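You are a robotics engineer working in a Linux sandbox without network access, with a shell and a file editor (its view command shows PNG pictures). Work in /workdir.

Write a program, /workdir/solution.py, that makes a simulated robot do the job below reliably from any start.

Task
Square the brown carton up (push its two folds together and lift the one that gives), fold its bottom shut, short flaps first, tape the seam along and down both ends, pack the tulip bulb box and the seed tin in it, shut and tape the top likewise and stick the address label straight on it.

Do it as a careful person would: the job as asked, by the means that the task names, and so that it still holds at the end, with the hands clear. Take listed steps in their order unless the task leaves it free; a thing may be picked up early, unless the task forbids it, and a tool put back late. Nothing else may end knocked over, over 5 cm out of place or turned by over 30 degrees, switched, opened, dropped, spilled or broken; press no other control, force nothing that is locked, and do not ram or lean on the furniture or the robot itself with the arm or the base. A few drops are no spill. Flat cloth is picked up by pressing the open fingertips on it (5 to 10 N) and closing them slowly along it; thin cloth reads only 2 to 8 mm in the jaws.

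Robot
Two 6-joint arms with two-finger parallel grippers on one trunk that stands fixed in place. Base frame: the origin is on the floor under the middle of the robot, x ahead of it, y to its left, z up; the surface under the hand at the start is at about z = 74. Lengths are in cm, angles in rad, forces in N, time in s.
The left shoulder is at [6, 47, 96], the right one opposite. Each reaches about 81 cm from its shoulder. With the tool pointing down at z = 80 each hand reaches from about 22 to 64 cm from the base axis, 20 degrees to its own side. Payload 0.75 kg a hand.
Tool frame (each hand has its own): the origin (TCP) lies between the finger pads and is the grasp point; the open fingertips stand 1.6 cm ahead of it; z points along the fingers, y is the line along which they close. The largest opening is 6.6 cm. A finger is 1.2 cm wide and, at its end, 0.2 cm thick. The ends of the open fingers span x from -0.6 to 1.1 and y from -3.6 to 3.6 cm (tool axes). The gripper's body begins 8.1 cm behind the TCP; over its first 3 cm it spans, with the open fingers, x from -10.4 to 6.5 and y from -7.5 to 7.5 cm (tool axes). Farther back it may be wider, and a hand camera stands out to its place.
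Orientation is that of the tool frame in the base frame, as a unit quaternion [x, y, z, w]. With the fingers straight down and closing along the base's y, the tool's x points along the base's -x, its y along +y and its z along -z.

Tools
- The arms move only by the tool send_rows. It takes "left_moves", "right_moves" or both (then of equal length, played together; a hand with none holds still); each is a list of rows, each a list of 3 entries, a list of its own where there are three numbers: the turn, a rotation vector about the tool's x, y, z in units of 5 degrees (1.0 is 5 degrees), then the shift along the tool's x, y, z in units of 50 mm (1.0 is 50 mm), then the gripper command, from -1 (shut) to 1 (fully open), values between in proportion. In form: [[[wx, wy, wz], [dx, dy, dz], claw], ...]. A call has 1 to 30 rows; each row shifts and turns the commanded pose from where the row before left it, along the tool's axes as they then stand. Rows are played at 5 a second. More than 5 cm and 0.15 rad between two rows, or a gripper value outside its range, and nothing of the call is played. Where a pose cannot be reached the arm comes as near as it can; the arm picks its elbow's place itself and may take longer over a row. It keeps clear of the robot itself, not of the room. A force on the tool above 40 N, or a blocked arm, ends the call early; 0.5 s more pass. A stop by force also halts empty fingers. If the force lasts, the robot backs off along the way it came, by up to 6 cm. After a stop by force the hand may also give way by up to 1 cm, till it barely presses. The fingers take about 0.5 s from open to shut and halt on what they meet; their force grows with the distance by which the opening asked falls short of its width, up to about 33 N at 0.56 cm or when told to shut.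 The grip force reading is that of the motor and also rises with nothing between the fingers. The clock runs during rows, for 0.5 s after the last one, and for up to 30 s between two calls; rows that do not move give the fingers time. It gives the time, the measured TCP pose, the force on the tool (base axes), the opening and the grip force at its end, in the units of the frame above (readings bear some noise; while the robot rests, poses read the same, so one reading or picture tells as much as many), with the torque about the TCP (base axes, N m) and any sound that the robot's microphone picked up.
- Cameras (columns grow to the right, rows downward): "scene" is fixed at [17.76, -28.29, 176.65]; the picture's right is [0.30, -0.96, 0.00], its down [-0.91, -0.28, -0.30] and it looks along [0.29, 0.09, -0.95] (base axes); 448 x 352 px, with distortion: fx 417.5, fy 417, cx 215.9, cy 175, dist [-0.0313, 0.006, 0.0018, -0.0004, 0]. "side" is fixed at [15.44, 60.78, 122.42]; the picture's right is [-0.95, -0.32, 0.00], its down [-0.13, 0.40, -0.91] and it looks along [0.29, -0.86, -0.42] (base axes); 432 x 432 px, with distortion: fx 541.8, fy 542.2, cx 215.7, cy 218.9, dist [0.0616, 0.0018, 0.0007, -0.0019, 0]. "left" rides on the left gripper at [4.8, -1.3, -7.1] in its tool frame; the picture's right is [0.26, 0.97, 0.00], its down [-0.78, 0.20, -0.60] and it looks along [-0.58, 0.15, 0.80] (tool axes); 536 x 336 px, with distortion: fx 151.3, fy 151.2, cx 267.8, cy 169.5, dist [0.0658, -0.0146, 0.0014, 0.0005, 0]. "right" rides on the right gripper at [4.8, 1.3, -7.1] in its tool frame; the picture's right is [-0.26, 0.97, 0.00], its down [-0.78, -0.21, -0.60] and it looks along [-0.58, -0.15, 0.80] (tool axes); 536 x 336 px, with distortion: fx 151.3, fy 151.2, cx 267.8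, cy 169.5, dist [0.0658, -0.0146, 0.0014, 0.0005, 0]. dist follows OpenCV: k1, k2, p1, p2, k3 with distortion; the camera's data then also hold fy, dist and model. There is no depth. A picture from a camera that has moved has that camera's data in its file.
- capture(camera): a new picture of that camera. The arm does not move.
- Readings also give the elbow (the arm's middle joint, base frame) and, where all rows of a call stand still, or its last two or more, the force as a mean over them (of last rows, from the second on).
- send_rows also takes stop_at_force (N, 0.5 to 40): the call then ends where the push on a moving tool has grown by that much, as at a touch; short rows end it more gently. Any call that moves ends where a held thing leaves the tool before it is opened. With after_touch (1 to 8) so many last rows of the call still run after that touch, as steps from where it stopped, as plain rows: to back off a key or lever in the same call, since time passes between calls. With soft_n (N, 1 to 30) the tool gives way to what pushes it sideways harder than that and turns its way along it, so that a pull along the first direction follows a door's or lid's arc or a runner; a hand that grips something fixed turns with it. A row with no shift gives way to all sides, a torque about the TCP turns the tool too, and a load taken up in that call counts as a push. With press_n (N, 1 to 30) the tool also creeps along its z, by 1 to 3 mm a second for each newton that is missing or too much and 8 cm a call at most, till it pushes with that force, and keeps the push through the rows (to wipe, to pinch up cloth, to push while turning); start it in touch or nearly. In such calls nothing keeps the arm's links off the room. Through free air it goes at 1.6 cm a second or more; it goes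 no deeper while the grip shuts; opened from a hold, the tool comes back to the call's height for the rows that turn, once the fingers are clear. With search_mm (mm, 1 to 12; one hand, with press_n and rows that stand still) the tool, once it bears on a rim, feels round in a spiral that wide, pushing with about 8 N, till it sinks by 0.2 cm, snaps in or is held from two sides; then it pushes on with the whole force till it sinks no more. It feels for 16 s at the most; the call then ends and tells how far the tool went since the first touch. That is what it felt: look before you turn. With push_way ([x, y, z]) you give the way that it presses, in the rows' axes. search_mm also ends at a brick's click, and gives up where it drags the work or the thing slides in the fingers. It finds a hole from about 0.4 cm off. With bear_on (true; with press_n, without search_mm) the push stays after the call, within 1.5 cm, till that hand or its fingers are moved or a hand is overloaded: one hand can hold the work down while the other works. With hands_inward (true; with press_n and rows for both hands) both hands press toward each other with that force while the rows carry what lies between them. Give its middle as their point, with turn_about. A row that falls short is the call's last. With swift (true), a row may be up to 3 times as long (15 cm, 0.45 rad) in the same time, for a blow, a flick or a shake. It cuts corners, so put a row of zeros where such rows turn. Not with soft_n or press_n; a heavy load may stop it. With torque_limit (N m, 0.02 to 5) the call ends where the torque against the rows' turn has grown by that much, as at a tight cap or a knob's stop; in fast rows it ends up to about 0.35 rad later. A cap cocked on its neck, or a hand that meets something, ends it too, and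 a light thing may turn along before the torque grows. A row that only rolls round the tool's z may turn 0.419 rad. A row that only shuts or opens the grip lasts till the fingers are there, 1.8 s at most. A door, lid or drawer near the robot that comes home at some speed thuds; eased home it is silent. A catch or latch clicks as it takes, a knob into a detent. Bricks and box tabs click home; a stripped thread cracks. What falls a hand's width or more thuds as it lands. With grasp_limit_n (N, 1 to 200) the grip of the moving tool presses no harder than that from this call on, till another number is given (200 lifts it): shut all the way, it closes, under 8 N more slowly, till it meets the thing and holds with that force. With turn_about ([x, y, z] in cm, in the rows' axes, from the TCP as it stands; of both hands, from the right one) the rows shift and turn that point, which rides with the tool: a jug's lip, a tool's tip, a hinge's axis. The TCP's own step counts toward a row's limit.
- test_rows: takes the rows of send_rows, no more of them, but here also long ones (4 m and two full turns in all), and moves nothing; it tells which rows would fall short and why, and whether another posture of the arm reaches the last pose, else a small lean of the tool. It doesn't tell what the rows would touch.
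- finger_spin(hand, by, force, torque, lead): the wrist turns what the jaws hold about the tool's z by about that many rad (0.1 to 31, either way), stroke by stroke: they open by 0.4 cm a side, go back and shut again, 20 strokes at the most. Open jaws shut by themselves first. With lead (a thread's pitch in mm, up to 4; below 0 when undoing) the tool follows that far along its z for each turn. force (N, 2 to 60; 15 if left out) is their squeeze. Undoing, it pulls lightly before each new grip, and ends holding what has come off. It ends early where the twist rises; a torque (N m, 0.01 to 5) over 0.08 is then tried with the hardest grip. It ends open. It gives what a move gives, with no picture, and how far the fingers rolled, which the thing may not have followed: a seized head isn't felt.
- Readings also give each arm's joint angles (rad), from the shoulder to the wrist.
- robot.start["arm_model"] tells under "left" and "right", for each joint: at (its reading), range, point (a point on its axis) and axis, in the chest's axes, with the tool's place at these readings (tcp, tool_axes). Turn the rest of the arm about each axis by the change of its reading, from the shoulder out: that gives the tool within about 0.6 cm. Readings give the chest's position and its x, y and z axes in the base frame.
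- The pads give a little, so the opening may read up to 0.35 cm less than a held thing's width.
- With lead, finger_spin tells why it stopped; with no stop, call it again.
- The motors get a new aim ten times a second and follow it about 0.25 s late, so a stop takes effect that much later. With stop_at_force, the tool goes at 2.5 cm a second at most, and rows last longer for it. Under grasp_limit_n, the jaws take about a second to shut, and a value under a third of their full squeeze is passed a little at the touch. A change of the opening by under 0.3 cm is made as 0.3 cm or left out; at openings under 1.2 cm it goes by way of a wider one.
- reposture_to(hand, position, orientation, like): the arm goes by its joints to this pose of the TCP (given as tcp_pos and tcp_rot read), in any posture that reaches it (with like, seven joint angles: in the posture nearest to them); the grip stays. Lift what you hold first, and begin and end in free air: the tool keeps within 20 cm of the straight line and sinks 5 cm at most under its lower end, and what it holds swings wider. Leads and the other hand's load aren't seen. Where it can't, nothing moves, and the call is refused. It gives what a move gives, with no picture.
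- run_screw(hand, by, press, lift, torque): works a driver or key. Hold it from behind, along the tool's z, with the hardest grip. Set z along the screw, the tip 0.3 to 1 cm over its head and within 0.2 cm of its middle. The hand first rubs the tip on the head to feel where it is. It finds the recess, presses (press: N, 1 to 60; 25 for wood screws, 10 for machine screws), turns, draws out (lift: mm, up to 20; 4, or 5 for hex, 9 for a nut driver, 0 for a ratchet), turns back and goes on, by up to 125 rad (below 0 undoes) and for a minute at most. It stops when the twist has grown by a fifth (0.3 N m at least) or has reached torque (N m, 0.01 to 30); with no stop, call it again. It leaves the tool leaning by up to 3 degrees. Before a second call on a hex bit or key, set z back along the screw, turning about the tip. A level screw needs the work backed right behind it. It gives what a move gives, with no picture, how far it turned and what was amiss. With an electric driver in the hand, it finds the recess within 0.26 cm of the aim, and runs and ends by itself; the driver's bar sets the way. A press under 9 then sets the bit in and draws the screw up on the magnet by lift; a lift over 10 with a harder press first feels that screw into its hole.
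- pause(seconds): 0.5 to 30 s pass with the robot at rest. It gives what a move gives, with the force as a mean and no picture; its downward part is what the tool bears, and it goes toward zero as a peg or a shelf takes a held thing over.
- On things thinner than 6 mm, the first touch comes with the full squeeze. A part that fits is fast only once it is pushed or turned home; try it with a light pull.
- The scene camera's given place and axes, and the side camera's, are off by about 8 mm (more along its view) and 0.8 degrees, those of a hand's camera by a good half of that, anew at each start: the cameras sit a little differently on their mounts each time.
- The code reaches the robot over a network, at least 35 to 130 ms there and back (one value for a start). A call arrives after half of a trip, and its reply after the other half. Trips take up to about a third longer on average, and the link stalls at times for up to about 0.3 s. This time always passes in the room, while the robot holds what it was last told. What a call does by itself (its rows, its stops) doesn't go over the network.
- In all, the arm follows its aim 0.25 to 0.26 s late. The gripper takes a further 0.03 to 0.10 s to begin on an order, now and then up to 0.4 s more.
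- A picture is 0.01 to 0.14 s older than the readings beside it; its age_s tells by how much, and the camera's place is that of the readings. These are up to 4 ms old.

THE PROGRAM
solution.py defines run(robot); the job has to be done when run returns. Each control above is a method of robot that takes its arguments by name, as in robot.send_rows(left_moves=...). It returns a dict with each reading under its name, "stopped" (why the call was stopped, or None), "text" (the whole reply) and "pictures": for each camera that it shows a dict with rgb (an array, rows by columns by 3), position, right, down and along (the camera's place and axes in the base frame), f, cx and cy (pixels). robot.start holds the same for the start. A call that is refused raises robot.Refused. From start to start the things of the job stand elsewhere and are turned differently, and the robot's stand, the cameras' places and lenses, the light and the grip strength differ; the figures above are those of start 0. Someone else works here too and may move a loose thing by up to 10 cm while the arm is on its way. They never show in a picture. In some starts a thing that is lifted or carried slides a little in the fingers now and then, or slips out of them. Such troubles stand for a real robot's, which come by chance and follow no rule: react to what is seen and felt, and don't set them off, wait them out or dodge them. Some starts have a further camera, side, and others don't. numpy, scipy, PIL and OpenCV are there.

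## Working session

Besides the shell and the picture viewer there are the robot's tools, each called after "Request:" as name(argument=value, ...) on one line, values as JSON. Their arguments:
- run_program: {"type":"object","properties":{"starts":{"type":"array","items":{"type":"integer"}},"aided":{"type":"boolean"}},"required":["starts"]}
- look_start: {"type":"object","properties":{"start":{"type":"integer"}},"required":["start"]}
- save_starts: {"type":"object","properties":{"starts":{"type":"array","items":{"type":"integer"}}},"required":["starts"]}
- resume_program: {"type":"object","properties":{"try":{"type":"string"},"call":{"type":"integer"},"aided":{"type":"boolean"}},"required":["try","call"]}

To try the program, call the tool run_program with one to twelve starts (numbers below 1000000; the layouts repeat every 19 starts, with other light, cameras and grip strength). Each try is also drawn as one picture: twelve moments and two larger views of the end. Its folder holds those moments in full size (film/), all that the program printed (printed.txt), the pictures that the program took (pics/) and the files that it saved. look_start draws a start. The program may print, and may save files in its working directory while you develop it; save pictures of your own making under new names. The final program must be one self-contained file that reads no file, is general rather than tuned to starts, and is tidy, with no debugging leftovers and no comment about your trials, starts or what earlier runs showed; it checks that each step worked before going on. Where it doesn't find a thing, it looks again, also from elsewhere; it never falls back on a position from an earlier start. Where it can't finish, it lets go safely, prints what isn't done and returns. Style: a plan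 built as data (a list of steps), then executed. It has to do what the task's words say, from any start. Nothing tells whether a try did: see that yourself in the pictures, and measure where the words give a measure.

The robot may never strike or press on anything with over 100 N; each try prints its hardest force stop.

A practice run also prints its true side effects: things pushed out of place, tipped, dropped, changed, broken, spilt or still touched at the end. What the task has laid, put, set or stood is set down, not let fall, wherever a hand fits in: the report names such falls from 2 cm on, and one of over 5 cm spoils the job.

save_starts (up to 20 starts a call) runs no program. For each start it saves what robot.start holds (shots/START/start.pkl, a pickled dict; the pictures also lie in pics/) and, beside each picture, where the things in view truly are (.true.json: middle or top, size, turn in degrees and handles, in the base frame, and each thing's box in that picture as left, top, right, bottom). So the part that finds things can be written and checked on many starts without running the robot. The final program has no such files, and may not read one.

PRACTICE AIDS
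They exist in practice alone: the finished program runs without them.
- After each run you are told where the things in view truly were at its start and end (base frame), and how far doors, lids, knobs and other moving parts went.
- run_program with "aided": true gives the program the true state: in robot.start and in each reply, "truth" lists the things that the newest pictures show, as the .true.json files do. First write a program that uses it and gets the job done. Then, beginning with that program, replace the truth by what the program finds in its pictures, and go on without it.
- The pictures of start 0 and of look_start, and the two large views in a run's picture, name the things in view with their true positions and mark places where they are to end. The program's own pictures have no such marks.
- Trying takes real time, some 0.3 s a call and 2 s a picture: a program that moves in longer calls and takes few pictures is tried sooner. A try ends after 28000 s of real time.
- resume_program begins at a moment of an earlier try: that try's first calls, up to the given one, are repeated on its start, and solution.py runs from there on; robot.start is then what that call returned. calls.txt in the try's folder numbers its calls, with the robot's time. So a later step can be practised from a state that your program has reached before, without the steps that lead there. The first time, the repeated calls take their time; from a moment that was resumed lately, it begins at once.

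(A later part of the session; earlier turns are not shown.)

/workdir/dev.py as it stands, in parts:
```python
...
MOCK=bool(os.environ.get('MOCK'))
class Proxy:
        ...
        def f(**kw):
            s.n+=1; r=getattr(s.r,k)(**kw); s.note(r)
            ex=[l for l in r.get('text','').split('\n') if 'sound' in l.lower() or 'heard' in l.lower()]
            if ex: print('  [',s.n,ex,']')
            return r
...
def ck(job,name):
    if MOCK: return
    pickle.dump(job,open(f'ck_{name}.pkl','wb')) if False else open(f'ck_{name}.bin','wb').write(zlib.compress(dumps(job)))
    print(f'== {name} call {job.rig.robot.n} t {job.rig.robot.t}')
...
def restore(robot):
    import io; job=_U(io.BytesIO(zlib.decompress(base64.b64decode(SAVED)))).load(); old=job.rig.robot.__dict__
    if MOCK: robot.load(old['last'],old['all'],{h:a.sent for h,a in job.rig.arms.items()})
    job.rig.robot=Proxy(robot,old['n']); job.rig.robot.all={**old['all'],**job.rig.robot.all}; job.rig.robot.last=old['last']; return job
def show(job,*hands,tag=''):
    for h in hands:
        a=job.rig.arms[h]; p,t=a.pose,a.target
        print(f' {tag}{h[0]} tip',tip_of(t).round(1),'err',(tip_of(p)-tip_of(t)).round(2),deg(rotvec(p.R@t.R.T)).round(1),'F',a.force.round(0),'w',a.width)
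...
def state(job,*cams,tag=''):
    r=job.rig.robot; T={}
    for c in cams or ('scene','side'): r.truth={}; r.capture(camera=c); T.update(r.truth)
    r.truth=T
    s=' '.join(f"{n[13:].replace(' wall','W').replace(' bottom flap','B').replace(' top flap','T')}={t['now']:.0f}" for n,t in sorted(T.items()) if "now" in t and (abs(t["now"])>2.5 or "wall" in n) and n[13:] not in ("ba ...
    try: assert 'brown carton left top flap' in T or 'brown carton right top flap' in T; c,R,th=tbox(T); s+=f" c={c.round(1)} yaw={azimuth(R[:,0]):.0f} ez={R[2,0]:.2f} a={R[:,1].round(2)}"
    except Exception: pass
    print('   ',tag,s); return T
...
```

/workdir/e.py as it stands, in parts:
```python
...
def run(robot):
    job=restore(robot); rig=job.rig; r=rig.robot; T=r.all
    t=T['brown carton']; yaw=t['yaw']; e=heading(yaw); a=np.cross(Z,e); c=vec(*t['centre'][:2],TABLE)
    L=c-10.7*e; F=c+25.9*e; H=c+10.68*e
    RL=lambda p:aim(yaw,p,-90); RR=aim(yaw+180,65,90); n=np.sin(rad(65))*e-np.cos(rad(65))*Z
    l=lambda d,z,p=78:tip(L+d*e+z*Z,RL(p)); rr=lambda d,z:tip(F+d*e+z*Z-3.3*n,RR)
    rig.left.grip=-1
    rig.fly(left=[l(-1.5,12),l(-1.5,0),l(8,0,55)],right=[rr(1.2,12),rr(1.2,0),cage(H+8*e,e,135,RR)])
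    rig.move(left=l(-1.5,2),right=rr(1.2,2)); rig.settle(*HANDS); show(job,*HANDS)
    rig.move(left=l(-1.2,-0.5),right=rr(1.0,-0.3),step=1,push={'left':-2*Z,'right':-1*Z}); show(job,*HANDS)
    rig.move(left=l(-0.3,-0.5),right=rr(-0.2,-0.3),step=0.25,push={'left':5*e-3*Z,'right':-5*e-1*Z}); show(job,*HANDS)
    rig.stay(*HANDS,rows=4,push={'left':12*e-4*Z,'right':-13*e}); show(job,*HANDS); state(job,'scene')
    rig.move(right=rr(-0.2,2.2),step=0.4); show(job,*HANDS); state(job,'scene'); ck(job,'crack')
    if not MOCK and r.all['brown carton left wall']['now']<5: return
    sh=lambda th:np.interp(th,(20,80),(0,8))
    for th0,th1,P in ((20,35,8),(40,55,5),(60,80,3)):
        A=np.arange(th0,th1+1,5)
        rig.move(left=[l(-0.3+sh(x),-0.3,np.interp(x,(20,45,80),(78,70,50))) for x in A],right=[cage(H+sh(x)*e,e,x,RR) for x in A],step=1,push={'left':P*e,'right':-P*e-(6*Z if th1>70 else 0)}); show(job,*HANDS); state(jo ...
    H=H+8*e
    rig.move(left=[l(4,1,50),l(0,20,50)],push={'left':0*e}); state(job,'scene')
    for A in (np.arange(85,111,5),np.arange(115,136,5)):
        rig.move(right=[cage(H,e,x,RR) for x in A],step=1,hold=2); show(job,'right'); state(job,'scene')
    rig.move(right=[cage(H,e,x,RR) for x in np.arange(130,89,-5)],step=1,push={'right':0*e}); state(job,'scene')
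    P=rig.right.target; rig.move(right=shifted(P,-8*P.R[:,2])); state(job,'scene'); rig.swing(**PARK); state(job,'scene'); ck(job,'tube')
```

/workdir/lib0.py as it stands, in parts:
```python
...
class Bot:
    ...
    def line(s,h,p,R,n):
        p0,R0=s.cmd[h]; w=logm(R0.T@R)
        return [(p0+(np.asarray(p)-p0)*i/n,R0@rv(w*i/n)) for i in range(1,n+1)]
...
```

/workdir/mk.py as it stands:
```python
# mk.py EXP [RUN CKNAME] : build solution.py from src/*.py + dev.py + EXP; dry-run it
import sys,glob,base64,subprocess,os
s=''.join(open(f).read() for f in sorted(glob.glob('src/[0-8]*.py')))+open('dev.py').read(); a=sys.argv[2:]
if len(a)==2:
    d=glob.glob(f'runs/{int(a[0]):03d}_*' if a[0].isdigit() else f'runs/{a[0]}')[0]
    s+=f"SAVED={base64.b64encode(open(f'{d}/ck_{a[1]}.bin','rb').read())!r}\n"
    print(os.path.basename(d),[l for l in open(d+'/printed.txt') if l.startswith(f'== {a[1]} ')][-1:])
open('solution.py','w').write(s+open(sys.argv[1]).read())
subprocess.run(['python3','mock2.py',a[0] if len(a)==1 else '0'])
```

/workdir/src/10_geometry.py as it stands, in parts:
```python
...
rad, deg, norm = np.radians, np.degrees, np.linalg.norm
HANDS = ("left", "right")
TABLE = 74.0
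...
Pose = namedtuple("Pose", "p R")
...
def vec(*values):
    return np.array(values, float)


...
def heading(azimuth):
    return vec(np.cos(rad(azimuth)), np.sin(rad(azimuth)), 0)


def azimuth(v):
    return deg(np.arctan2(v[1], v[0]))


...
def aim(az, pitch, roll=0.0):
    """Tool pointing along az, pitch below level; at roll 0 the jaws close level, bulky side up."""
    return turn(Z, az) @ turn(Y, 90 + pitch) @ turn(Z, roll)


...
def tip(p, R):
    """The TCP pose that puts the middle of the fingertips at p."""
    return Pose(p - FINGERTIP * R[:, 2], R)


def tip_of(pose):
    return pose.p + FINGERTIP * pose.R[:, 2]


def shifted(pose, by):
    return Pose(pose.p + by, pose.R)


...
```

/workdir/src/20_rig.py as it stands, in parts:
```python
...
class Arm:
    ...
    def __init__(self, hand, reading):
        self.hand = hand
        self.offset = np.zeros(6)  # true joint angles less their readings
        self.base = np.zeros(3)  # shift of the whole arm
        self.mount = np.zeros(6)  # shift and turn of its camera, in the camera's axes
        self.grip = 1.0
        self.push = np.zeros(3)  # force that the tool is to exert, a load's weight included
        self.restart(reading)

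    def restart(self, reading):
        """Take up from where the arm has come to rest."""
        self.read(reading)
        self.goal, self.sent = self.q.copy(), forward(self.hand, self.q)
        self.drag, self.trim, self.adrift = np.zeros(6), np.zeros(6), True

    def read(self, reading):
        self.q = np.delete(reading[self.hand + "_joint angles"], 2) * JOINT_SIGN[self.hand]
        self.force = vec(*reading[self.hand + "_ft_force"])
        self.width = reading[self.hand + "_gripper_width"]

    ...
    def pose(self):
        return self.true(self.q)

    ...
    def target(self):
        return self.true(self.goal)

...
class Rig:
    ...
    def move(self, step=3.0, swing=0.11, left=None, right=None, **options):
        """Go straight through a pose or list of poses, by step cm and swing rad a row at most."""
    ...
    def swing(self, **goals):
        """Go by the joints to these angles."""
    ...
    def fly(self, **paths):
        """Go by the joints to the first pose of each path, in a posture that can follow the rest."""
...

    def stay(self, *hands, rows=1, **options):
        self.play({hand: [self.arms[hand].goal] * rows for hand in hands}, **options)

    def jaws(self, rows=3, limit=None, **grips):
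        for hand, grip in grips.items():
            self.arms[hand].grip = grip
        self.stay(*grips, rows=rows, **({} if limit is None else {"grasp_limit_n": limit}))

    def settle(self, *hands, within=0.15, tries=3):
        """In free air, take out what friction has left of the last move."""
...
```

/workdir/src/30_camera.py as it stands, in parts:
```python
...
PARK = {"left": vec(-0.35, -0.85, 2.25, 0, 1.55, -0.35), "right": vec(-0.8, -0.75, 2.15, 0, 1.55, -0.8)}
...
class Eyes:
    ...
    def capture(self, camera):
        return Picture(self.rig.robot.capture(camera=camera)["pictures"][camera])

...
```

```bash
cd /workdir && python3 - <<'E'
s=open('src/20_rig.py').read()
s=s.replace('''    def stay(self,''','''    def touch(self, hand, goal, force=5):
        """Feel the way toward goal; tell whether the tool met something."""
        try:
            self.move(step=0.25, stop_at_force=force, **{hand: goal})
        except Stopped:
            return True
        return False

    def stay(self,''')
s=s.replace("self.drag, self.trim, self.adrift = np.zeros(6), np.zeros(6), True","self.drag, self.trim = np.zeros(6), np.zeros(6)")
s=s.replace("        self.restart(reading)\n\n    def restart","        self.adrift = True  # in a posture that straight moves may not get out of\n        self.restart(reading)\n\n    def restart")
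open('src/20_rig.py','w').write(s)
s=open('dev.py').read()
s+='''def safe(f):
    def run(robot):
        try: f(robot)
        except Exception as e:
            if MOCK: raise
            print('FAIL',repr(e)[:200],[l.lineno for l in traceback.extract_tb(e.__traceback__)][1:3],traceback.extract_tb(e.__traceback__)[1].line[:70])
    return run
def cage(H,e,th,R,pitch=65,sink=0):
    n=np.sin(rad(pitch))*e-np.cos(rad(pitch))*Z
    F=H+(15.35*np.cos(rad(th))+0.15)*e; F[2]=TABLE+0.35+15.35*np.sin(rad(th))-sink
    su=6.6*(np.sin(rad(pitch))+np.cos(rad(pitch))/np.tan(rad(max(th,pitch))))
    return tip(F-su*e+3.3*n,R)
'''
open('dev.py','w').write(s)
s=open('e.py').read()
s='@safe\n'+s[s.index('def run'):]
s=s.replace("    t=T['brown carton']","""    b=T['tulip bulb box']; p=vec(*b['centre'][:2],80); R=aim(b['yaw'],90); Q=Pose(vec(42,23,80.1),aim(-40,90))
    rig.fly(left=Pose(p+6*Z,R)); rig.settle('left'); rig.move(left=Pose(p,R),step=1.5); rig.jaws(left=-1,rows=6,limit=10)
    rig.move(left=[Pose(p+2*Z,R),shifted(Q,2*Z),Q],step=2); rig.jaws(left=1,limit=200); rig.move(left=shifted(Q,10*Z)); ck(job,'clear')
    t=T['brown carton']""")
a=s.index("    rig.move(left=l(-1.2,-0.5)"); b=s.index("    rig.move(right=rr(-0.2,2.2)")
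s=s[:a]+'''    rig.move(left=l(-1.5,1.2),right=rr(1.2,1.2),step=.4)
    print(rig.touch('left',l(-1.5,-1.5)),rig.touch('right',rr(1.2,-1.5))); show(job,*HANDS); print(rig.robot.last['text'][:200])
    zl=rig.left.pose.p[2]-l(0,0).p[2]; zr=rig.right.pose.p[2]-rr(0,0).p[2]; print(zl,zr)
    if MOCK: zl=zr=0
    rig.move(left=l(-0.3,zl),right=rr(-0.2,zr+.1),step=0.25,push={'left':4*e-1*Z,'right':-5*e}); show(job,*HANDS)
    rig.stay(*HANDS,rows=4,push={'left':11*e-2*Z,'right':-13*e}); show(job,*HANDS); state(job,'scene')
'''+s[b:]
s=s.replace("l(-0.3+sh(x),-0.3,","l(-0.3+sh(x),zl,")
open('e.py','w').write(s)
E
python3 mk.py e.py 22 cal
```

```text
mock ok, calls 29 rows 250 min room 0.292
022_start4 ['== cal call 55 t 81.0\n']
```

Request:
resume_program(try="022_start4", call=55, aided=true)

```text
start 4: the program ran to its end; ended at 111 s after 19 calls; force stops 0; side effects: none; picture: runs/028_start4/film.png
truly, at the start (base frame, cm): brown carton middle [36.9, -9.4, 74.2], turned -96.0 degrees; tulip bulb box middle [34.3, 11.4, 77.5], turned -30.0 degrees; brown carton inside top [32.4, -8.9, 81.8], turned -96.0 degrees; seed tin middle [30.4, 23.0, 77.7], turned 141.0 degrees; address label middle [55.1, 17.2, 81.5], turned -88.0 degrees; brown carton left wall middle [37.2, -6.4, 74.8], turned to 2.0 degrees (shut 90.0, open 0.0); brown carton left bottom flap middle [28.8, -5.5, 74.8], turned to 0.0 degrees (shut 90.0, open 0.0); brown carton front bottom flap middle [28.0, -8.4, 74.2], turned to 0.0 degrees (shut 90.0, open 0.0); brown carton back wall middle [35.3, -24.3, 75.1], turned to 178.0 degrees (shut 90.0, open 0.0); brown carton left top flap middle [45.6, -7.3, 74.8], turned to 0.0 degrees (shut 90.0, open 0.0); brown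 carton back bottom flap middle [26.4, -23.3, 75.1], turned to 0.0 degrees (shut 90.0, open 0.0); brown carton front top flap middle [45.7, -10.3, 74.2], turned to 0.0 degrees (shut 90.0, open 0.0); brown carton right wall middle [35.0, -27.3, 74.4], turned to 2.0 degrees (shut 90.0, open 0.0); brown carton back top flap middle [44.1, -25.2, 75.1], turned to 0.0 degrees (shut 90.0, open 0.0); brown carton right bottom flap middle [26.5, -26.4, 74.4], turned to -0.0 degrees (shut 90.0, open 0.0); label feeder middle [57.7, 17.3, 77.7], turned -88.0 degrees
truly, at the end (base frame, cm): brown carton middle [37.2, -6.0, 74.2], turned -96.0 degrees; tulip bulb box middle [41.6, 23.2, 77.5], turned -39.0 degrees; brown carton inside top [32.7, -5.5, 81.8], turned -96.0 degrees; seed tin middle [30.3, 23.2, 77.7], turned 143.0 degrees; address label middle [55.1, 17.2, 81.5], turned -88.0 degrees; brown carton left bottom flap middle [29.1, -2.0, 74.8], turned to 0.0 degrees (shut 90.0, open 0.0); brown carton left wall middle [37.5, -3.0, 74.8], turned to 2.0 degrees (shut 90.0, open 0.0); brown carton front bottom flap middle [28.3, -5.0, 74.2], turned to 0.0 degrees (shut 90.0, open 0.0); brown carton right wall middle [35.1, -23.9, 74.4], turned to 2.0 degrees (shut 90.0, open 0.0); brown carton back wall middle [35.5, -20.8, 75.1], turned to 178.0 degrees (shut 90.0, open 0.0); brown carton right top flap middle [43.6, -24.8, 74.4], turned to -0.0 degrees (shut 90.0, open 0.0); brown carton right bottom flap middle [26.7, -22.9, 74.4], turned to -0.0 degrees (shut 90.0, open 0.0); brown carton back top flap middle [44.3, -21.9, 75.1], turned to 0.0 degrees (shut 90.0, open 0.0); brown carton back bottom flap middle [26.6, -19.8, 75.1], turned to 0.0 degrees (shut 90.0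, open 0.0); brown carton left top flap middle [45.9, -3.9, 74.8], turned to 0.0 degrees (shut 90.0, open 0.0); brown carton front top flap middle [46.0, -7.0, 74.2], turned to 0.0 degrees (shut 90.0, open 0.0)
truly, parts that move: brown carton left wall turns from 90 (shut) to 0 (open) degrees: 2 at the start, 2 to 2 on the way, 2 at the end; brown carton left bottom flap turns from 90 (shut) to 0 (open) degrees: 0 at the start, 0 to 0 on the way, 0 at the end; brown carton front bottom flap turns from 90 (shut) to 0 (open) degrees: 0 at the start, 0 to 0 on the way, 0 at the end; brown carton back wall turns from 90 (shut) to 0 (open) degrees: 178 at the start, 178 to 178 on the way, 178 at the end; brown carton left top flap turns from 90 (shut) to 0 (open) degrees: 0 at the start, 0 to 0 on the way, 0 at the end; brown carton back bottom flap turns from 90 (shut) to 0 (open) degrees: 0 at the start, 0 to 0 on the way, 0 at the end; brown carton front top flap turns from 90 (shut) to 0 (open) degrees: 0 at the start, 0 to 0 on the way, 0 at the end; brown carton right wall turns from 90 (shut) to 0 (open) degrees: 2 at the start, 2 to 2 on the way, 2 at the end
== clear call 61 t 93.7
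 l tip [38.2  2.7 76. ] err [ 0.07 -0.05  0.09] [ 0.1 -0.2 -0. ] F [ 0.  1. -3.] w 0.0
 r tip [ 34.4 -33.4  77.4] err [0.06 0.02 0.05] [-0.1 -0.1 -0.3] F [ 2. -0.  2.] w 6.6
True True
 l tip [38.3  2.5 74.5] err [-0.02 -0.02  0.01] [-0.1  0.1 -0.1] F [ 2. -2.  1.] w 0.0
 r tip [ 34.6 -33.3  75.4] err [0. 0. 0.] [0. 0. 0.] F [1. 1. 1.] w 6.54
t: 105.8
left_tcp_pos: [38.68, 4.04, 76.36]
left_tcp_rot: [0.024, 0.992, -0.115, -0.04]
left_ft_force: [1.5, -1.9, 0.9]
left_moment: [0.11, 0.09, -0.09]
left_gripper_width: 0.0
left_finger_force: 23.5
0.47269978915437605 0.011929222916293725
 l tip [38.   1.5 74.5] err [-1.54 -2.11  1.23] [-2.7  0.3 -0.5] F [-4.  5.  1.] w 0.0
 r tip [ 34.5 -32.   75.5] err [0.34 1.16 0.52] [ 1.1 -0.4  0.3] F [-2. -1. -2.] w 6.6
 l tip [38.   1.5 74.5] err [-5.11 -5.16  1.69] [-5.8  2.9 -1.6] F [-4.  6.  2.] w 0.0
 r tip [ 34.5 -32.   75.5] err [-0.51  3.27  0.86] [3.  0.8 0.8] F [ 0. -0. -3.] w 6.6
     leftW=2 c=[ 36.3 -13.5  74.6] yaw=-96 ez=0.00 a=[ 0.99 -0.11  0.  ]
 l tip [38.   1.5 74.5] err [-5.08 -5.22  1.75] [-5.9  2.8 -1.6] F [-3.  5.  2.] w 0.0
 r tip [ 34.5 -32.   77.6] err [-0.13  3.68  1.49] [ 3.8 -0.3  0.5] F [ 2.  1. -4.] w 6.6
     leftW=2 c=[ 36.3 -13.4  74.6] yaw=-96 ez=0.00 a=[ 0.99 -0.11  0.  ]
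== crack call 74 t 110.9
```

```bash
cd /workdir
cat > e.py <<'E'
@safe
def run(robot):
    job=restore(robot); rig=job.rig; r=rig.robot; T=r.all
    t=T['brown carton']; yaw=t['yaw']; e=heading(yaw); a=np.cross(Z,e); c=vec(*t['centre'][:2],TABLE)
    L=c-10.7*e; F=c+25.9*e; H=c+10.68*e
    RL=lambda p:aim(yaw,p,-90); RR=aim(yaw+180,65,90); n=np.sin(rad(65))*e-np.cos(rad(65))*Z
    l=lambda d,z,p=72:tip(L+d*e+z*Z,RL(p)); rr=lambda d,z:tip(F+d*e+z*Z-3.3*n,RR)
    rig.left.grip=-1
    rig.fly(left=[l(-1.2,12),l(-1.5,0),l(8,0,50)],right=[rr(1.2,12),rr(1.2,0),cage(H+8*e,e,135,RR)])
    rig.move(left=l(-1.2,2),right=rr(1.2,2)); rig.settle(*HANDS)
    rig.move(left=l(-1.2,1.2),right=rr(1.2,1.2),step=.4)
    rig.touch('left',l(-1.2,-1.5)); rig.stay('left',rows=2,push={'left':-10*Z}); show(job,'left'); rig.touch('right',rr(1.2,-1.5))
    zl=rig.left.target.p[2]-l(0,0).p[2]; zr=rig.right.pose.p[2]-rr(0,0).p[2]; print(zl,zr)
    if MOCK: zl=zr=0
    d=(tip_of(rig.left.target)-L)@e+0.3; L=L+d*e; F=F+d*e; H=H+d*e
    rig.move(right=rr(-0.6,zr+.1),step=0.3); show(job,*HANDS)
    rig.stay(*HANDS,rows=6,push={'left':7*e-10*Z,'right':-12*e}); show(job,*HANDS); state(job,'scene')
    rig.move(right=rr(-0.5,2.2),step=0.4); show(job,*HANDS); state(job,'scene'); ck(job,'crack')
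    if not MOCK and r.all['brown carton left wall']['now']<5: return
    for th0,th1,P in ((20,35,7),(40,55,4),(60,80,3)):
        A=np.arange(th0,th1+1,5)
        rig.move(left=[l(-0.3,zl,np.interp(x,(20,45,80),(72,68,48))) for x in A],right=[cage(H,e,x,RR) for x in A],step=1,push={'left':0.6*P*e-6*Z,'right':-P*e}); show(job,*HANDS); state(job,'scene')
    s=8
    rig.move(left=l(-0.3,zl+.6,48),push={'left':2*e})
    rig.move(left=l(-0.3+s,zl+.6,48),right=cage(H+s*e,e,80,RR),step=1); H=H+s*e; show(job,*HANDS); state(job,'scene')
    rig.stay('right',rows=2,push={'right':-3*e-7*Z})
    rig.move(left=[l(4,2,48),l(-2,20,48)],push={'left':0*e}); state(job,'scene')
    for A in (np.arange(85,111,5),np.arange(115,136,5)):
        rig.move(right=[cage(H,e,x,RR) for x in A],step=1,hold=2); show(job,'right'); state(job,'scene')
    rig.move(right=[cage(H,e,x,RR) for x in np.arange(130,89,-5)],step=1,push={'right':0*e}); state(job,'scene')
    P=rig.right.target; rig.move(right=shifted(P,-8*P.R[:,2])); state(job,'scene'); rig.swing(**PARK); state(job,'scene'); ck(job,'tube')
E
python3 mk.py e.py 28 clear
```

```text
mock ok, calls 24 rows 238 min room 0.322
028_start4 ['== clear call 61 t 93.7\n']
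```

Request:
resume_program(try="028_start4", call=61, aided=true)

```text
start 4: the program ran to its end; ended at 113 s after 14 calls; force stops 0; side effects: order carton right is still touched; order carton left is still touched; picture: runs/029_start4/film.png
truly, at the start (base frame, cm): brown carton middle [36.9, -9.4, 74.2], turned -96.0 degrees; tulip bulb box middle [34.3, 11.4, 77.5], turned -30.0 degrees; brown carton inside top [32.4, -8.9, 81.8], turned -96.0 degrees; seed tin middle [30.4, 23.0, 77.7], turned 141.0 degrees; address label middle [55.1, 17.2, 81.5], turned -88.0 degrees; brown carton left wall middle [37.2, -6.4, 74.8], turned to 2.0 degrees (shut 90.0, open 0.0); brown carton left bottom flap middle [28.8, -5.5, 74.8], turned to 0.0 degrees (shut 90.0, open 0.0); brown carton front bottom flap middle [28.0, -8.4, 74.2], turned to 0.0 degrees (shut 90.0, open 0.0); brown carton back wall middle [35.3, -24.3, 75.1], turned to 178.0 degrees (shut 90.0, open 0.0); brown carton left top flap middle [45.6, -7.3, 74.8], turned to 0.0 degrees (shut 90.0, open 0.0); brown carton back bottom flap middle [26.4, -23.3, 75.1], turned to 0.0 degrees (shut 90.0, open 0.0); brown carton front top flap middle [45.7, -10.3, 74.2], turned to 0.0 degrees (shut 90.0, open 0.0); brown carton right wall middle [35.0, -27.3, 74.4], turned to 2.0 degrees (shut 90.0, open 0.0); brown carton back top flap middle [44.1, -25.2, 75.1], turned to 0.0 degrees (shut 90.0, open 0.0); brown carton right bottom flap middle [26.5, -26.4, 74.4], turned to -0.0 degrees (shut 90.0, open 0.0); label feeder middle [57.7, 17.3, 77.7], turned -88.0 degrees
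truly, at the end (base frame, cm): brown carton middle [37.6, -7.4, 75.0], turned -97.0 degrees; tulip bulb box middle [41.5, 23.2, 77.5], turned -40.0 degrees; brown carton inside top [33.4, -6.3, 82.7], turned -97.0 degrees; seed tin middle [30.4, 23.0, 77.7], turned 141.0 degrees; address label middle [55.1, 17.2, 81.5], turned -88.0 degrees; brown carton right wall middle [35.4, -25.2, 76.5], turned to 2.0 degrees (shut 90.0, open 0.0); brown carton left wall middle [38.0, -4.3, 75.5], turned to 2.0 degrees (shut 90.0, open 0.0); brown carton back wall middle [35.8, -22.1, 77.0], turned to 178.0 degrees (shut 90.0, open 0.0); brown carton right top flap middle [43.9, -26.2, 76.4], turned to 0.0 degrees (shut 90.0, open 0.0); brown carton right bottom flap middle [27.0, -24.1, 76.6], turned to -0.0 degrees (shut 90.0, open 0.0); brown carton left bottom flap middle [29.6, -3.3, 75.6], turned to 0.0 degrees (shut 90.0, open 0.0); brown carton left top flap middle [46.4, -5.4, 75.4], turned to -0.1 degrees (shut 90.0, open 0.0); brown carton back top flap middle [44.6, -23.2, 76.8], turned to 0.0 degrees (shut 90.0, open 0.0); brown carton back bottom flap middle [27.0, -21.1, 77.1], turned to 0.0 degrees (shut 90.0, open 0.0); brown carton front bottom flap middle [28.8, -6.3, 75.1], turned to 0.0 degrees (shut 90.0, open 0.0); brown carton front top flap middle [46.4, -8.4, 74.9], turned to 0.5 degrees (shut 90.0, open 0.0)
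truly, parts that move: brown carton left wall turns from 90 (shut) to 0 (open) degrees: 2 at the start, 2 to 2 on the way, 2 at the end; brown carton left bottom flap turns from 90 (shut) to 0 (open) degrees: 0 at the start, 0 to 0 on the way, 0 at the end; brown carton front bottom flap turns from 90 (shut) to 0 (open) degrees: 0 at the start, 0 to 0 on the way, 0 at the end; brown carton back wall turns from 90 (shut) to 0 (open) degrees: 178 at the start, 178 to 178 on the way, 178 at the end; brown carton left top flap turns from 90 (shut) to 0 (open) degrees: 0 at the start, -0.1 to 0 on the way, -0.1 at the end; brown carton back bottom flap turns from 90 (shut) to 0 (open) degrees: 0 at the start, 0 to 0 on the way, 0 at the end; brown carton front top flap turns from 90 (shut) to 0 (open) degrees: 0 at the start, 0 to 0.5 on the way, 0.5 at the end; brown carton right wall turns from 90 (shut) to 0 (open) degrees: 2 at the start, 2 to 2 on the way, 2 at the end
 l tip [38.   2.4 74. ] err [ 0.03  0.04 -0.01] [ 0.9 -1.1 -1.2] F [ 0. -3.  4.] w 0.0
0.011172616622033615 -0.03958021137296441
 l tip [38.   2.4 74. ] err [ 0.03  0.04 -0.01] [ 0.9 -1.2 -1.4] F [ 0. -0.  2.] w 0.0
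 r tip [ 34.7 -30.7  75.5] err [ 0.64 -0.01  0.37] [-0.1 -1.  -0.4] F [-2. -2. -0.] w 6.6
 l tip [38.   2.4 74. ] err [0.76 0.62 0.1 ] [0.  0.1 0.6] F [ 0. 21.  2.] w 0.0
 r tip [ 34.7 -30.7  75.5] err [0.87 0.58 0.67] [ 1.5 -0.8 -1.8] F [ -5. -21.   2.] w 6.6
     leftW=2 c=[ 36.7 -14.9  74.8] yaw=-96 ez=0.00 a=[ 0.99 -0.11 -0.01]
 l tip [38.   2.4 74. ] err [0.92 0.71 0.13] [-0.2  0.3  1.1] F [ 1. 22.  0.] w 0.0
 r tip [ 34.6 -30.8  77.6] err [0.84 0.86 0.96] [ 2.  -0.6 -2.1] F [ -0. -19.  -3.] w 6.6
     leftW=2 c=[ 36.7 -14.8  76. ] yaw=-97 ez=0.07 a=[ 0.99 -0.12 -0.01]
== crack call 75 t 112.4
```

```bash
cd /workdir
python3 - <<'E'
s=open('e.py').read()
s=s.replace("rr=lambda d,z:tip(F+d*e+z*Z-3.3*n,RR)","RV=aim(yaw+180,90,90); rr=lambda d,z:tip(F+(d+.3)*e+z*Z,RV)")
s=s.replace("rig.left.grip=-1","rig.left.grip=rig.right.grip=-1")
s=s.replace("rig.move(right=rr(-0.6,zr+.1),step=0.3)","rig.move(right=rr(-0.3,zr+.1),step=0.3)").replace("'left':7*e-10*Z,'right':-12*e","'left':7*e-10*Z,'right':-10*e").replace("rr(-0.5,2.2)","rr(-0.3,2.2)")
a=s.index("    for th0,th1,P"); b=s.index("    s=8")
s=s[:a]+'''    arc=lambda x,d=0:tip(H+(15.35*np.cos(rad(x))+0.55+d)*e+(15.35*np.sin(rad(x))-0.9)*Z,RV)
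    for th0,th1,P in ((20,35,6),(40,60,3)):
        A=np.arange(th0,th1+1,5)
        rig.move(left=[l(-0.3,zl,np.interp(x,(20,45,60),(72,65,55))) for x in A],right=[arc(x) for x in A],step=1,push={'left':0.6*P*e-7*Z,'right':-P*e}); show(job,*HANDS); state(job,'scene')
    rig.move(right=[arc(x) for x in (50,40)]+[arc(35,3)],step=1.5,push={'left':-7*Z,'right':0*e}); state(job,'scene')
    rig.right.grip=1
    rig.move(right=[shifted(arc(35,3),8*Z),shifted(cage(H,e,25,RR),1.5*e+9*Z)]); state(job,'scene')
    rig.move(right=[shifted(cage(H,e,25,RR),1.5*e),cage(H,e,25,RR)],step=1.5); show(job,'right'); state(job,'scene')
    for th0,th1,P in ((30,55,4),(60,80,3)):
        A=np.arange(th0,th1+1,5)
        rig.move(left=[l(-0.3,zl,np.interp(x,(55,80),(55,48))) for x in A],right=[cage(H,e,x,RR) for x in A],step=1,push={'left':0.6*P*e-6*Z,'right':-P*e}); show(job,*HANDS); state(job,'scene')
'''+s[b:]
open('e.py','w').write(s)
E
python3 mk.py e.py 28 clear
```

```text
mock ok, calls 28 rows 290 min room 0.322
028_start4 ['== clear call 61 t 93.7\n']
```

Request:
resume_program(try="028_start4", call=61, aided=true)

```text
start 4: the program ran to its end; ended at 113 s after 14 calls; force stops 0; side effects: order carton back is still touched; order carton left is still touched; picture: runs/030_start4/film.png
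truly, at the start (base frame, cm): brown carton middle [36.9, -9.4, 74.2], turned -96.0 degrees; tulip bulb box middle [34.3, 11.4, 77.5], turned -30.0 degrees; brown carton inside top [32.4, -8.9, 81.8], turned -96.0 degrees; seed tin middle [30.4, 23.0, 77.7], turned 141.0 degrees; address label middle [55.1, 17.2, 81.5], turned -88.0 degrees; brown carton left wall middle [37.2, -6.4, 74.8], turned to 2.0 degrees (shut 90.0, open 0.0); brown carton left bottom flap middle [28.8, -5.5, 74.8], turned to 0.0 degrees (shut 90.0, open 0.0); brown carton front bottom flap middle [28.0, -8.4, 74.2], turned to 0.0 degrees (shut 90.0, open 0.0); brown carton back wall middle [35.3, -24.3, 75.1], turned to 178.0 degrees (shut 90.0, open 0.0); brown carton left top flap middle [45.6, -7.3, 74.8], turned to 0.0 degrees (shut 90.0, open 0.0); brown carton back bottom flap middle [26.4, -23.3, 75.1], turned to 0.0 degrees (shut 90.0, open 0.0); brown carton front top flap middle [45.7, -10.3, 74.2], turned to 0.0 degrees (shut 90.0, open 0.0); brown carton right wall middle [35.0, -27.3, 74.4], turned to 2.0 degrees (shut 90.0, open 0.0); brown carton back top flap middle [44.1, -25.2, 75.1], turned to 0.0 degrees (shut 90.0, open 0.0); brown carton right bottom flap middle [26.5, -26.4, 74.4], turned to -0.0 degrees (shut 90.0, open 0.0); label feeder middle [57.7, 17.3, 77.7], turned -88.0 degrees
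truly, at the end (base frame, cm): tulip bulb box middle [41.5, 23.2, 77.5], turned -40.0 degrees; brown carton inside top [33.2, -6.6, 82.6], turned -97.0 degrees; seed tin middle [30.4, 23.0, 77.7], turned 141.0 degrees; address label middle [55.1, 17.2, 81.5], turned -88.0 degrees; brown carton left wall middle [37.9, -4.5, 75.4], turned to 2.0 degrees (shut 90.0, open 0.0); brown carton right wall middle [35.3, -25.4, 76.2], turned to 2.0 degrees (shut 90.0, open 0.0); brown carton back wall middle [35.7, -22.3, 76.7], turned to 178.0 degrees (shut 90.0, open 0.0); brown carton right top flap middle [43.7, -26.4, 76.2], turned to 0.2 degrees (shut 90.0, open 0.0); brown carton left bottom flap middle [29.5, -3.5, 75.4], turned to 0.0 degrees (shut 90.0, open 0.0); brown carton left top flap middle [46.3, -5.6, 75.4], turned to 0.0 degrees (shut 90.0, open 0.0); brown carton right bottom flap middle [26.9, -24.3, 76.3], turned to -0.0 degrees (shut 90.0, open 0.0); brown carton back top flap middle [44.5, -23.4, 76.7], turned to 0.0 degrees (shut 90.0, open 0.0); brown carton front bottom flap middle [28.7, -6.5, 75.0], turned to -0.0 degrees (shut 90.0, open 0.0); brown carton front top flap middle [46.3, -8.6, 74.9], turned to 0.3 degrees (shut 90.0, open 0.0); brown carton back bottom flap middle [26.9, -21.3, 76.8], turned to 0.0 degrees (shut 90.0, open 0.0); red tape gun middle [47.1, -46.5, 76.9], turned 25.0 degrees
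truly, parts that move: brown carton left wall turns from 90 (shut) to 0 (open) degrees: 2 at the start, 2 to 2 on the way, 2 at the end; brown carton left bottom flap turns from 90 (shut) to 0 (open) degrees: 0 at the start, 0 to 0 on the way, 0 at the end; brown carton front bottom flap turns from 90 (shut) to 0 (open) degrees: 0 at the start, 0 to 0 on the way, -0 at the end; brown carton back wall turns from 90 (shut) to 0 (open) degrees: 178 at the start, 178 to 178 on the way, 178 at the end; brown carton left top flap turns from 90 (shut) to 0 (open) degrees: 0 at the start, 0 to 0 on the way, 0 at the end; brown carton back bottom flap turns from 90 (shut) to 0 (open) degrees: 0 at the start, 0 to 0 on the way, 0 at the end; brown carton front top flap turns from 90 (shut) to 0 (open) degrees: 0 at the start, 0 to 0.3 on the way, 0.3 at the end; brown carton right wall turns from 90 (shut) to 0 (open) degrees: 2 at the start, 2 to 2 on the way, 2 at the end
 l tip [38.   2.5 74. ] err [-0.1   0.02 -0.03] [ 0.8 -1.1 -1.2] F [ 4. -6.  4.] w 0.0
0.009800208995258686 -0.1214968124538558
 l tip [38.   2.5 74. ] err [-0.11 -0.   -0.02] [ 0.7 -1.  -1.2] F [0. 0. 3.] w 0.0
 r tip [ 34.3 -34.2  74. ] err [0.68 0.11 0.41] [ 0.4 -1.1 -0.4] F [-3. -3.  0.] w 0.0
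 l tip [38.   2.5 74. ] err [0.58 0.43 0.11] [-0.3 -0.1  0.6] F [ 2. 19.  2.] w 0.0
 r tip [ 34.3 -34.2  74. ] err [0.66 0.68 0.45] [ 1.8 -0.9 -1.6] F [ -4. -20.   3.] w 0.0
     leftW=2 c=[ 36.5 -15.   74.8] yaw=-97 ez=0.00 a=[ 0.99 -0.12 -0.01]
 l tip [38.   2.5 74. ] err [0.61 0.44 0.12] [-0.3 -0.   0.8] F [ 3. 18.  0.] w 0.0
 r tip [ 34.3 -34.2  76.2] err [0.73 0.78 0.46] [ 2.4 -1.2 -1.8] F [ -1. -17.  -3.] w 0.0
     leftW=2 c=[ 36.6 -14.9  75.9] yaw=-97 ez=0.06 a=[ 0.99 -0.12  0.  ]
== crack call 75 t 112.5
```

```bash
cd /workdir && cat > e.py <<'E'
@safe
def run(robot):
    job=restore(robot); rig=job.rig; r=rig.robot; T=r.all; rig.left.grip=-1
    for pl,pr,grip in ((50,65,1),(50,76,1),(50,92,-1),(60,100,-1)):
        t=T['brown carton left wall']; yaw=azimuth(vec(*t['axis']))+90; e=heading(yaw); L=vec(*t['centre'][:2],TABLE)-7.7*e; F=L+36.6*e; H=L+21.38*e
        RL=lambda p:aim(yaw,p,-90); RR=aim(yaw+180,pr,90); n=np.sin(rad(pr))*e-np.cos(rad(pr))*Z; rig.right.grip=grip
        l=lambda d,z,p=pl:tip(L+d*e+z*Z,RL(p)); rr=lambda d,z:tip(F+d*e+z*Z-(3.3*n if grip>0 else -.3*e),RR)
        if pr==65: rig.fly(left=[l(-1.2,12),l(-1.5,0),l(8,0,50)],right=[rr(1.2,12),rr(1.2,0),cage(H+8*e,e,135,RR)])
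        rig.move(left=l(-0.8,3),right=rr(1.2,3)); rig.settle(*HANDS)
        rig.move(left=l(-0.8,1.2),right=rr(1.2,1.2),step=.4)
        rig.touch('left',l(-0.8,-1.5),7); rig.stay('left',rows=2,push={'left':-10*Z}); rig.touch('right',rr(1.2,-1.5),7)
        zl=rig.left.target.p[2]-l(0,0).p[2]; zr=rig.right.pose.p[2]-rr(0,0).p[2]
        if MOCK: zl=zr=0
        d=(tip_of(rig.left.target)-L)@e+0.3; L=L+d*e; F=F+d*e; H=H+d*e
        rig.move(right=rr(-0.3,zr+.1),step=0.3)
        rig.stay(*HANDS,rows=6,push={'left':7*e-10*Z,'right':-10*e})
        rig.move(right=rr(-0.3,2.2),step=0.4); print(pl,pr,zl,zr); show(job,*HANDS); state(job,'scene'); r.capture(camera='left')
        if not MOCK and r.all['brown carton left wall']['now']>4: ck(job,'crack'); break
        rig.move(right=rr(-0.3,0.2),step=0.6); rig.move(right=rr(1.5,0.3),step=0.6,push={'left':0*e,'right':0*e}); rig.move(left=l(-2,5),right=rr(2,5)); r.capture(camera='scene')
E
python3 mk.py e.py 28 clear
```

```text
mock ok, calls 57 rows 370 min room 0.371
028_start4 ['== clear call 61 t 93.7\n']
```

Request:
resume_program(try="028_start4", call=61, aided=true)

```text
start 4: the program ran to its end; ended at 152 s after 46 calls; force stops 1, the hardest at 40 N; side effects: order carton is still touched; picture: runs/031_start4/film.png
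truly, at the start (base frame, cm): brown carton middle [36.9, -9.4, 74.2], turned -96.0 degrees; tulip bulb box middle [34.3, 11.4, 77.5], turned -30.0 degrees; brown carton inside top [32.4, -8.9, 81.8], turned -96.0 degrees; seed tin middle [30.4, 23.0, 77.7], turned 141.0 degrees; address label middle [55.1, 17.2, 81.5], turned -88.0 degrees; brown carton left wall middle [37.2, -6.4, 74.8], turned to 2.0 degrees (shut 90.0, open 0.0); brown carton left bottom flap middle [28.8, -5.5, 74.8], turned to 0.0 degrees (shut 90.0, open 0.0); brown carton front bottom flap middle [28.0, -8.4, 74.2], turned to 0.0 degrees (shut 90.0, open 0.0); brown carton back wall middle [35.3, -24.3, 75.1], turned to 178.0 degrees (shut 90.0, open 0.0); brown carton left top flap middle [45.6, -7.3, 74.8], turned to 0.0 degrees (shut 90.0, open 0.0); brown carton back bottom flap middle [26.4, -23.3, 75.1], turned to 0.0 degrees (shut 90.0, open 0.0); brown carton front top flap middle [45.7, -10.3, 74.2], turned to 0.0 degrees (shut 90.0, open 0.0); brown carton right wall middle [35.0, -27.3, 74.4], turned to 2.0 degrees (shut 90.0, open 0.0); brown carton back top flap middle [44.1, -25.2, 75.1], turned to 0.0 degrees (shut 90.0, open 0.0); brown carton right bottom flap middle [26.5, -26.4, 74.4], turned to -0.0 degrees (shut 90.0, open 0.0); label feeder middle [57.7, 17.3, 77.7], turned -88.0 degrees
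truly, at the end (base frame, cm): brown carton middle [32.7, -11.4, 74.2], turned -87.0 degrees; tulip bulb box middle [41.5, 23.2, 77.5], turned -40.0 degrees; brown carton inside top [28.3, -11.6, 81.9], turned -87.0 degrees; seed tin middle [30.4, 23.0, 77.7], turned 141.0 degrees; address label middle [55.1, 17.2, 81.5], turned -88.0 degrees; brown carton right wall middle [33.6, -29.4, 74.4], turned to 2.0 degrees (shut 90.0, open 0.0); brown carton left wall middle [32.6, -8.3, 74.8], turned to 2.0 degrees (shut 90.0, open 0.0); brown carton back wall middle [33.4, -26.3, 75.1], turned to 178.0 degrees (shut 90.0, open 0.0); brown carton right top flap middle [42.0, -28.9, 74.4], turned to -0.1 degrees (shut 90.0, open 0.0); brown carton left bottom flap middle [24.1, -8.7, 74.8], turned to 0.0 degrees (shut 90.0, open 0.0); brown carton left top flap middle [41.1, -8.0, 74.8], turned to 0.0 degrees (shut 90.0, open 0.0); brown carton right bottom flap middle [25.1, -29.7, 74.4], turned to 0.0 degrees (shut 90.0, open 0.0); brown carton back top flap middle [42.3, -25.9, 75.1], turned to 0.1 degrees (shut 90.0, open 0.0); brown carton front bottom flap middle [23.9, -11.8, 74.2], turned to 0.1 degrees (shut 90.0, open 0.0); brown carton back bottom flap middle [24.6, -26.7, 75.1], turned to 0.1 degrees (shut 90.0, open 0.0); brown carton front top flap middle [41.6, -10.9, 74.2], turned to 0.0 degrees (shut 90.0, open 0.0)
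truly, parts that move: brown carton left wall turns from 90 (shut) to 0 (open) degrees: 2 at the start, 2 to 2 on the way, 2 at the end; brown carton left bottom flap turns from 90 (shut) to 0 (open) degrees: 0 at the start, 0 to 0 on the way, 0 at the end; brown carton front bottom flap turns from 90 (shut) to 0 (open) degrees: 0 at the start, 0 to 0.1 on the way, 0.1 at the end; brown carton back wall turns from 90 (shut) to 0 (open) degrees: 178 at the start, 178 to 178 on the way, 178 at the end; brown carton left top flap turns from 90 (shut) to 0 (open) degrees: 0 at the start, 0 to 0 on the way, 0 at the end; brown carton back bottom flap turns from 90 (shut) to 0 (open) degrees: 0 at the start, 0 to 0.1 on the way, 0.1 at the end; brown carton front top flap turns from 90 (shut) to 0 (open) degrees: 0 at the start, 0 to 0.1 on the way, 0 at the end; brown carton right wall turns from 90 (shut) to 0 (open) degrees: 2 at the start, 2 to 2 on the way, 2 at the end
50 65 0.07026452482503487 -0.005341874742114783
 l tip [38.1  1.9 74.1] err [0.47 0.28 0.19] [ 0.4 -1.9 -0.4] F [ 3. 17. -0.] w 0.0
 r tip [ 34.4 -31.5  77.6] err [0.7  0.76 0.81] [ 1.6 -0.4 -1.7] F [  0. -16.  -2.] w 6.6
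     leftW=2 c=[ 36.2 -15.5  76. ] yaw=-96 ez=0.07 a=[ 0.99 -0.11  0.  ]
50 76 0.5621820397157506 -0.041911137146769306
 l tip [33.6 -0.5 74.6] err [-0.28  0.31 -0.41] [ 1.2 -1.3 -1.7] F [ 2. 12.  2.] w 0.0
 r tip [ 33.6 -34.   77. ] err [0.28 0.86 0.61] [ 1.6 -0.2 -1.6] F [  0. -15.  -4.] w 6.6
     leftW=2 c=[ 34.1 -18.1  75.8] yaw=-91 ez=0.07 a=[ 1.   -0.01  0.  ]
FAIL Stopped('stopped in row 6 (left hand): the force on the tool passed its limit at 40 N (the readings are from after the stop); the commanded pose is now the measured one') [670, 279] rig.move(right=rr(-0.3,2.2),step=0.4); print(pl,pr,zl,zr); show(job,*H
```

```bash
cd /workdir && sed -i 's/((50,65,1),(50,76,1),(50,92,-1),(60,100,-1))/((55,95,-1),)/; s/if pr==65: rig.fly/rig.fly/' e.py && python3 mk.py e.py 28 clear; tail -n +$(grep -n '^def run' runs/008_*/solution.py | cut -d: -f1) runs/008_*/solution.py | cut -c1-170 | head -24; cut -c1-130 runs/008*/printed.txt | tail -22
```

```text
mock ok, calls 15 rows 109 min room 0.379
028_start4 ['== clear call 61 t 93.7\n']
def run(robot):
    b=Bot(robot); b.quiet=True
    R=aim(-24,90); c=A(42.4,8.6,0)+1.1*R[:,1]
    b.jgo(left=(c+88*Z,R,1))
    b.go(left=(c+78.5*Z,R,1),kw=dict(stop_at_force=12));b.jaws(left=-1,kw=dict(grasp_limit_n=10),hold=5)
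    b.go(left=([42,8,90],R));b.go(left=([43,31,90],R));b.go(left=([43,31,78.5],R));b.jaws(left=1,kw=dict(grasp_limit_n=200),hold=3);b.go(left=([43,31,92],R))
    yaw=-96; d=rz(rad(yaw))@X; c=A(36.9,-9.4,74)
    FL=c-10.5*d; H=c+10.5*d
    b.jgo(left=tip(FL-2*d+6*Z,aim(yaw,70),1),right=tip(H+17*d+6*Z,aim(yaw+180,65),-1),hold=2)
    state(b,'scene'); print('READY')
    def touch(h,p,R,g):
        b.jgo(**{h:tip(p+4*Z,R,g)},hold=2)
        b.go(**{h:tip(p+1.5*Z,R,g)},hold=1)
        for z in np.arange(1,-2,-.3):
            r=b.go(**{h:tip(p+z*Z,R,g)},step=1)
            if r[h+'_ft_force'][2]>7: break
        zt=b.pose(h)[0][2]+1.6*R[2,2]
        print(h,'touch z',zt,'cmd',z); return z+.6
    for (pl,rl,gl),(pr,rr,gr) in [((73,0,1),(50,0,-1)),((60,90,-1),(50,0,-1)),((60,90,-1),(90,0,1)),((73,0,1),(90,0,1))]:
        print('CASE',pl,rl,gl,pr,rr,gr)
        state(b,'scene'); t=b.truth['brown carton inside']; yaw=t['yaw']; d=rz(rad(yaw))@X; c=A(*t['top'])+4.45*np.cross(Z,d); c[2]=74
        FL=c-10.5*d; H=c+10.5*d
        RL=aim(yaw,pl,rl); RR=aim(yaw+180,pr,rr)
        zl=touch('left',FL-2.5*d,RL,gl); zr=touch('right',H+17.5*d,RR,gr)
r t 140.7 cmd [ 39.6 -35.4  75.7] err [ 0.11 -2.09  0.25] [-1.  -0.  -2.6] F [-4.8, -13.2, 4.3] w 6.6  
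    backB=0.0 backT=0.0 backW=178.0 frontB=0.0 frontT=0.0 leftB=0.0 leftT=0.4 leftW=2.0 rightB=-0.0 rightT=-0.0 rightW=2.0 [([39.8
l t 141.9 cmd [38.4 -1.7 75.8] err [2.34 1.95 0.2 ] [ 0.4 -0.   2.3] F [-9.7, 24.0, 12.5] w 0.0  
r t 141.9 cmd [ 39.6 -34.4  75.7] err [ 0.37 -3.28  0.26] [-1.5  0.3 -3.8] F [-5.6, -19.2, 5.3] w 6.6  
    backB=0.0 backT=0.0 backW=178.0 frontB=0.0 frontT=0.0 leftB=0.0 leftT=0.4 leftW=2.0 rightB=-0.0 rightT=-0.0 rightW=2.0 [([40.5
r t 143.4 cmd [ 39.6 -34.4  77.7] err [ 0.13 -3.24 -0.63] [-1.8  1.1 -4.5] F [-0.1, -14.6, -3.3] w 6.6  
    backB=0.0 backT=0.0 backW=173.7 frontB=0.0 frontT=0.0 leftB=0.0 leftT=0.4 leftW=6.2 rightB=-0.0 rightT=-0.0 rightW=6.3 [([40.5
CASE 73 0 1 90 0 1
    backB=0.0 backT=0.0 backW=178.0 frontB=0.0 leftB=0.0 leftT=0.4 leftW=2.0 rightB=-0.0 rightT=-0.0 rightW=2.0 [([40.3, -11.6, 74
left touch z 74.78991239045914 cmd -0.20000000000000018
right touch z 74.09 cmd -0.8000000000000003
l t 165.2 cmd [40.2 -0.6 75.9] err [1.01 0.57 0.37] [-0.1 -0.6 -0.5] F [-9.4, 15.3, 8.9] w 6.6  
r t 165.2 cmd [ 40.8 -37.   75.4] err [ 0.03 -1.02  0.38] [-0.2 -0.4 -1.6] F [-3.6, -6.8, 1.3] w 6.6  
    backB=0.0 backT=0.0 backW=178.0 frontB=0.0 frontT=0.0 leftB=0.0 leftT=0.4 leftW=2.0 rightB=-0.0 rightT=-0.0 rightW=2.0 [([40.5
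l t 166.5 cmd [40.2 -1.6 75.9] err [1.37 1.28 0.37] [ 0.7 -0.5 -1.3] F [-12.0, 21.5, 11.8] w 6.6  
r t 166.5 cmd [ 40.8 -36.   75.4] err [ 0.24 -2.19  0.39] [-0.7 -0.4 -2.6] F [-3.0, -13.4, 2.2] w 6.6  
    backB=0.0 backT=0.0 backW=178.0 frontB=0.0 frontT=0.0 leftB=0.0 leftT=0.3 leftW=2.0 rightB=-0.0 rightT=-0.0 rightW=2.0 [([40.9
l t 167.6 cmd [40.2 -2.6 75.9] err [2.01 1.95 0.37] [ 1.4 -0.9 -1.8] F [-13.7, 28.7, 15.4] w 6.6  
r t 167.6 cmd [ 40.8 -35.   75.4] err [ 0.56 -3.49  0.39] [-1.3 -0.3 -3.3] F [-3.4, -20.3, 4.6] w 6.6  
    backB=0.0 backT=0.0 backW=178.0 frontB=0.0 frontT=0.0 leftB=0.0 leftT=0.3 leftW=2.0 rightB=-0.0 rightT=-0.0 rightW=2.0 [([41.4
r t 169.0 cmd [ 40.8 -35.   77.4] err [ 0.26 -3.55 -0.62] [-1.6  0.8 -4.4] F [1.9, -14.8, -3.3] w 6.6  
    backB=0.0 backT=0.0 backW=178.0 frontB=0.0 frontT=0.0 leftB=0.0 leftT=0.3 leftW=2.0 rightB=-0.0 rightT=-0.0 rightW=2.0 [([41.4
```

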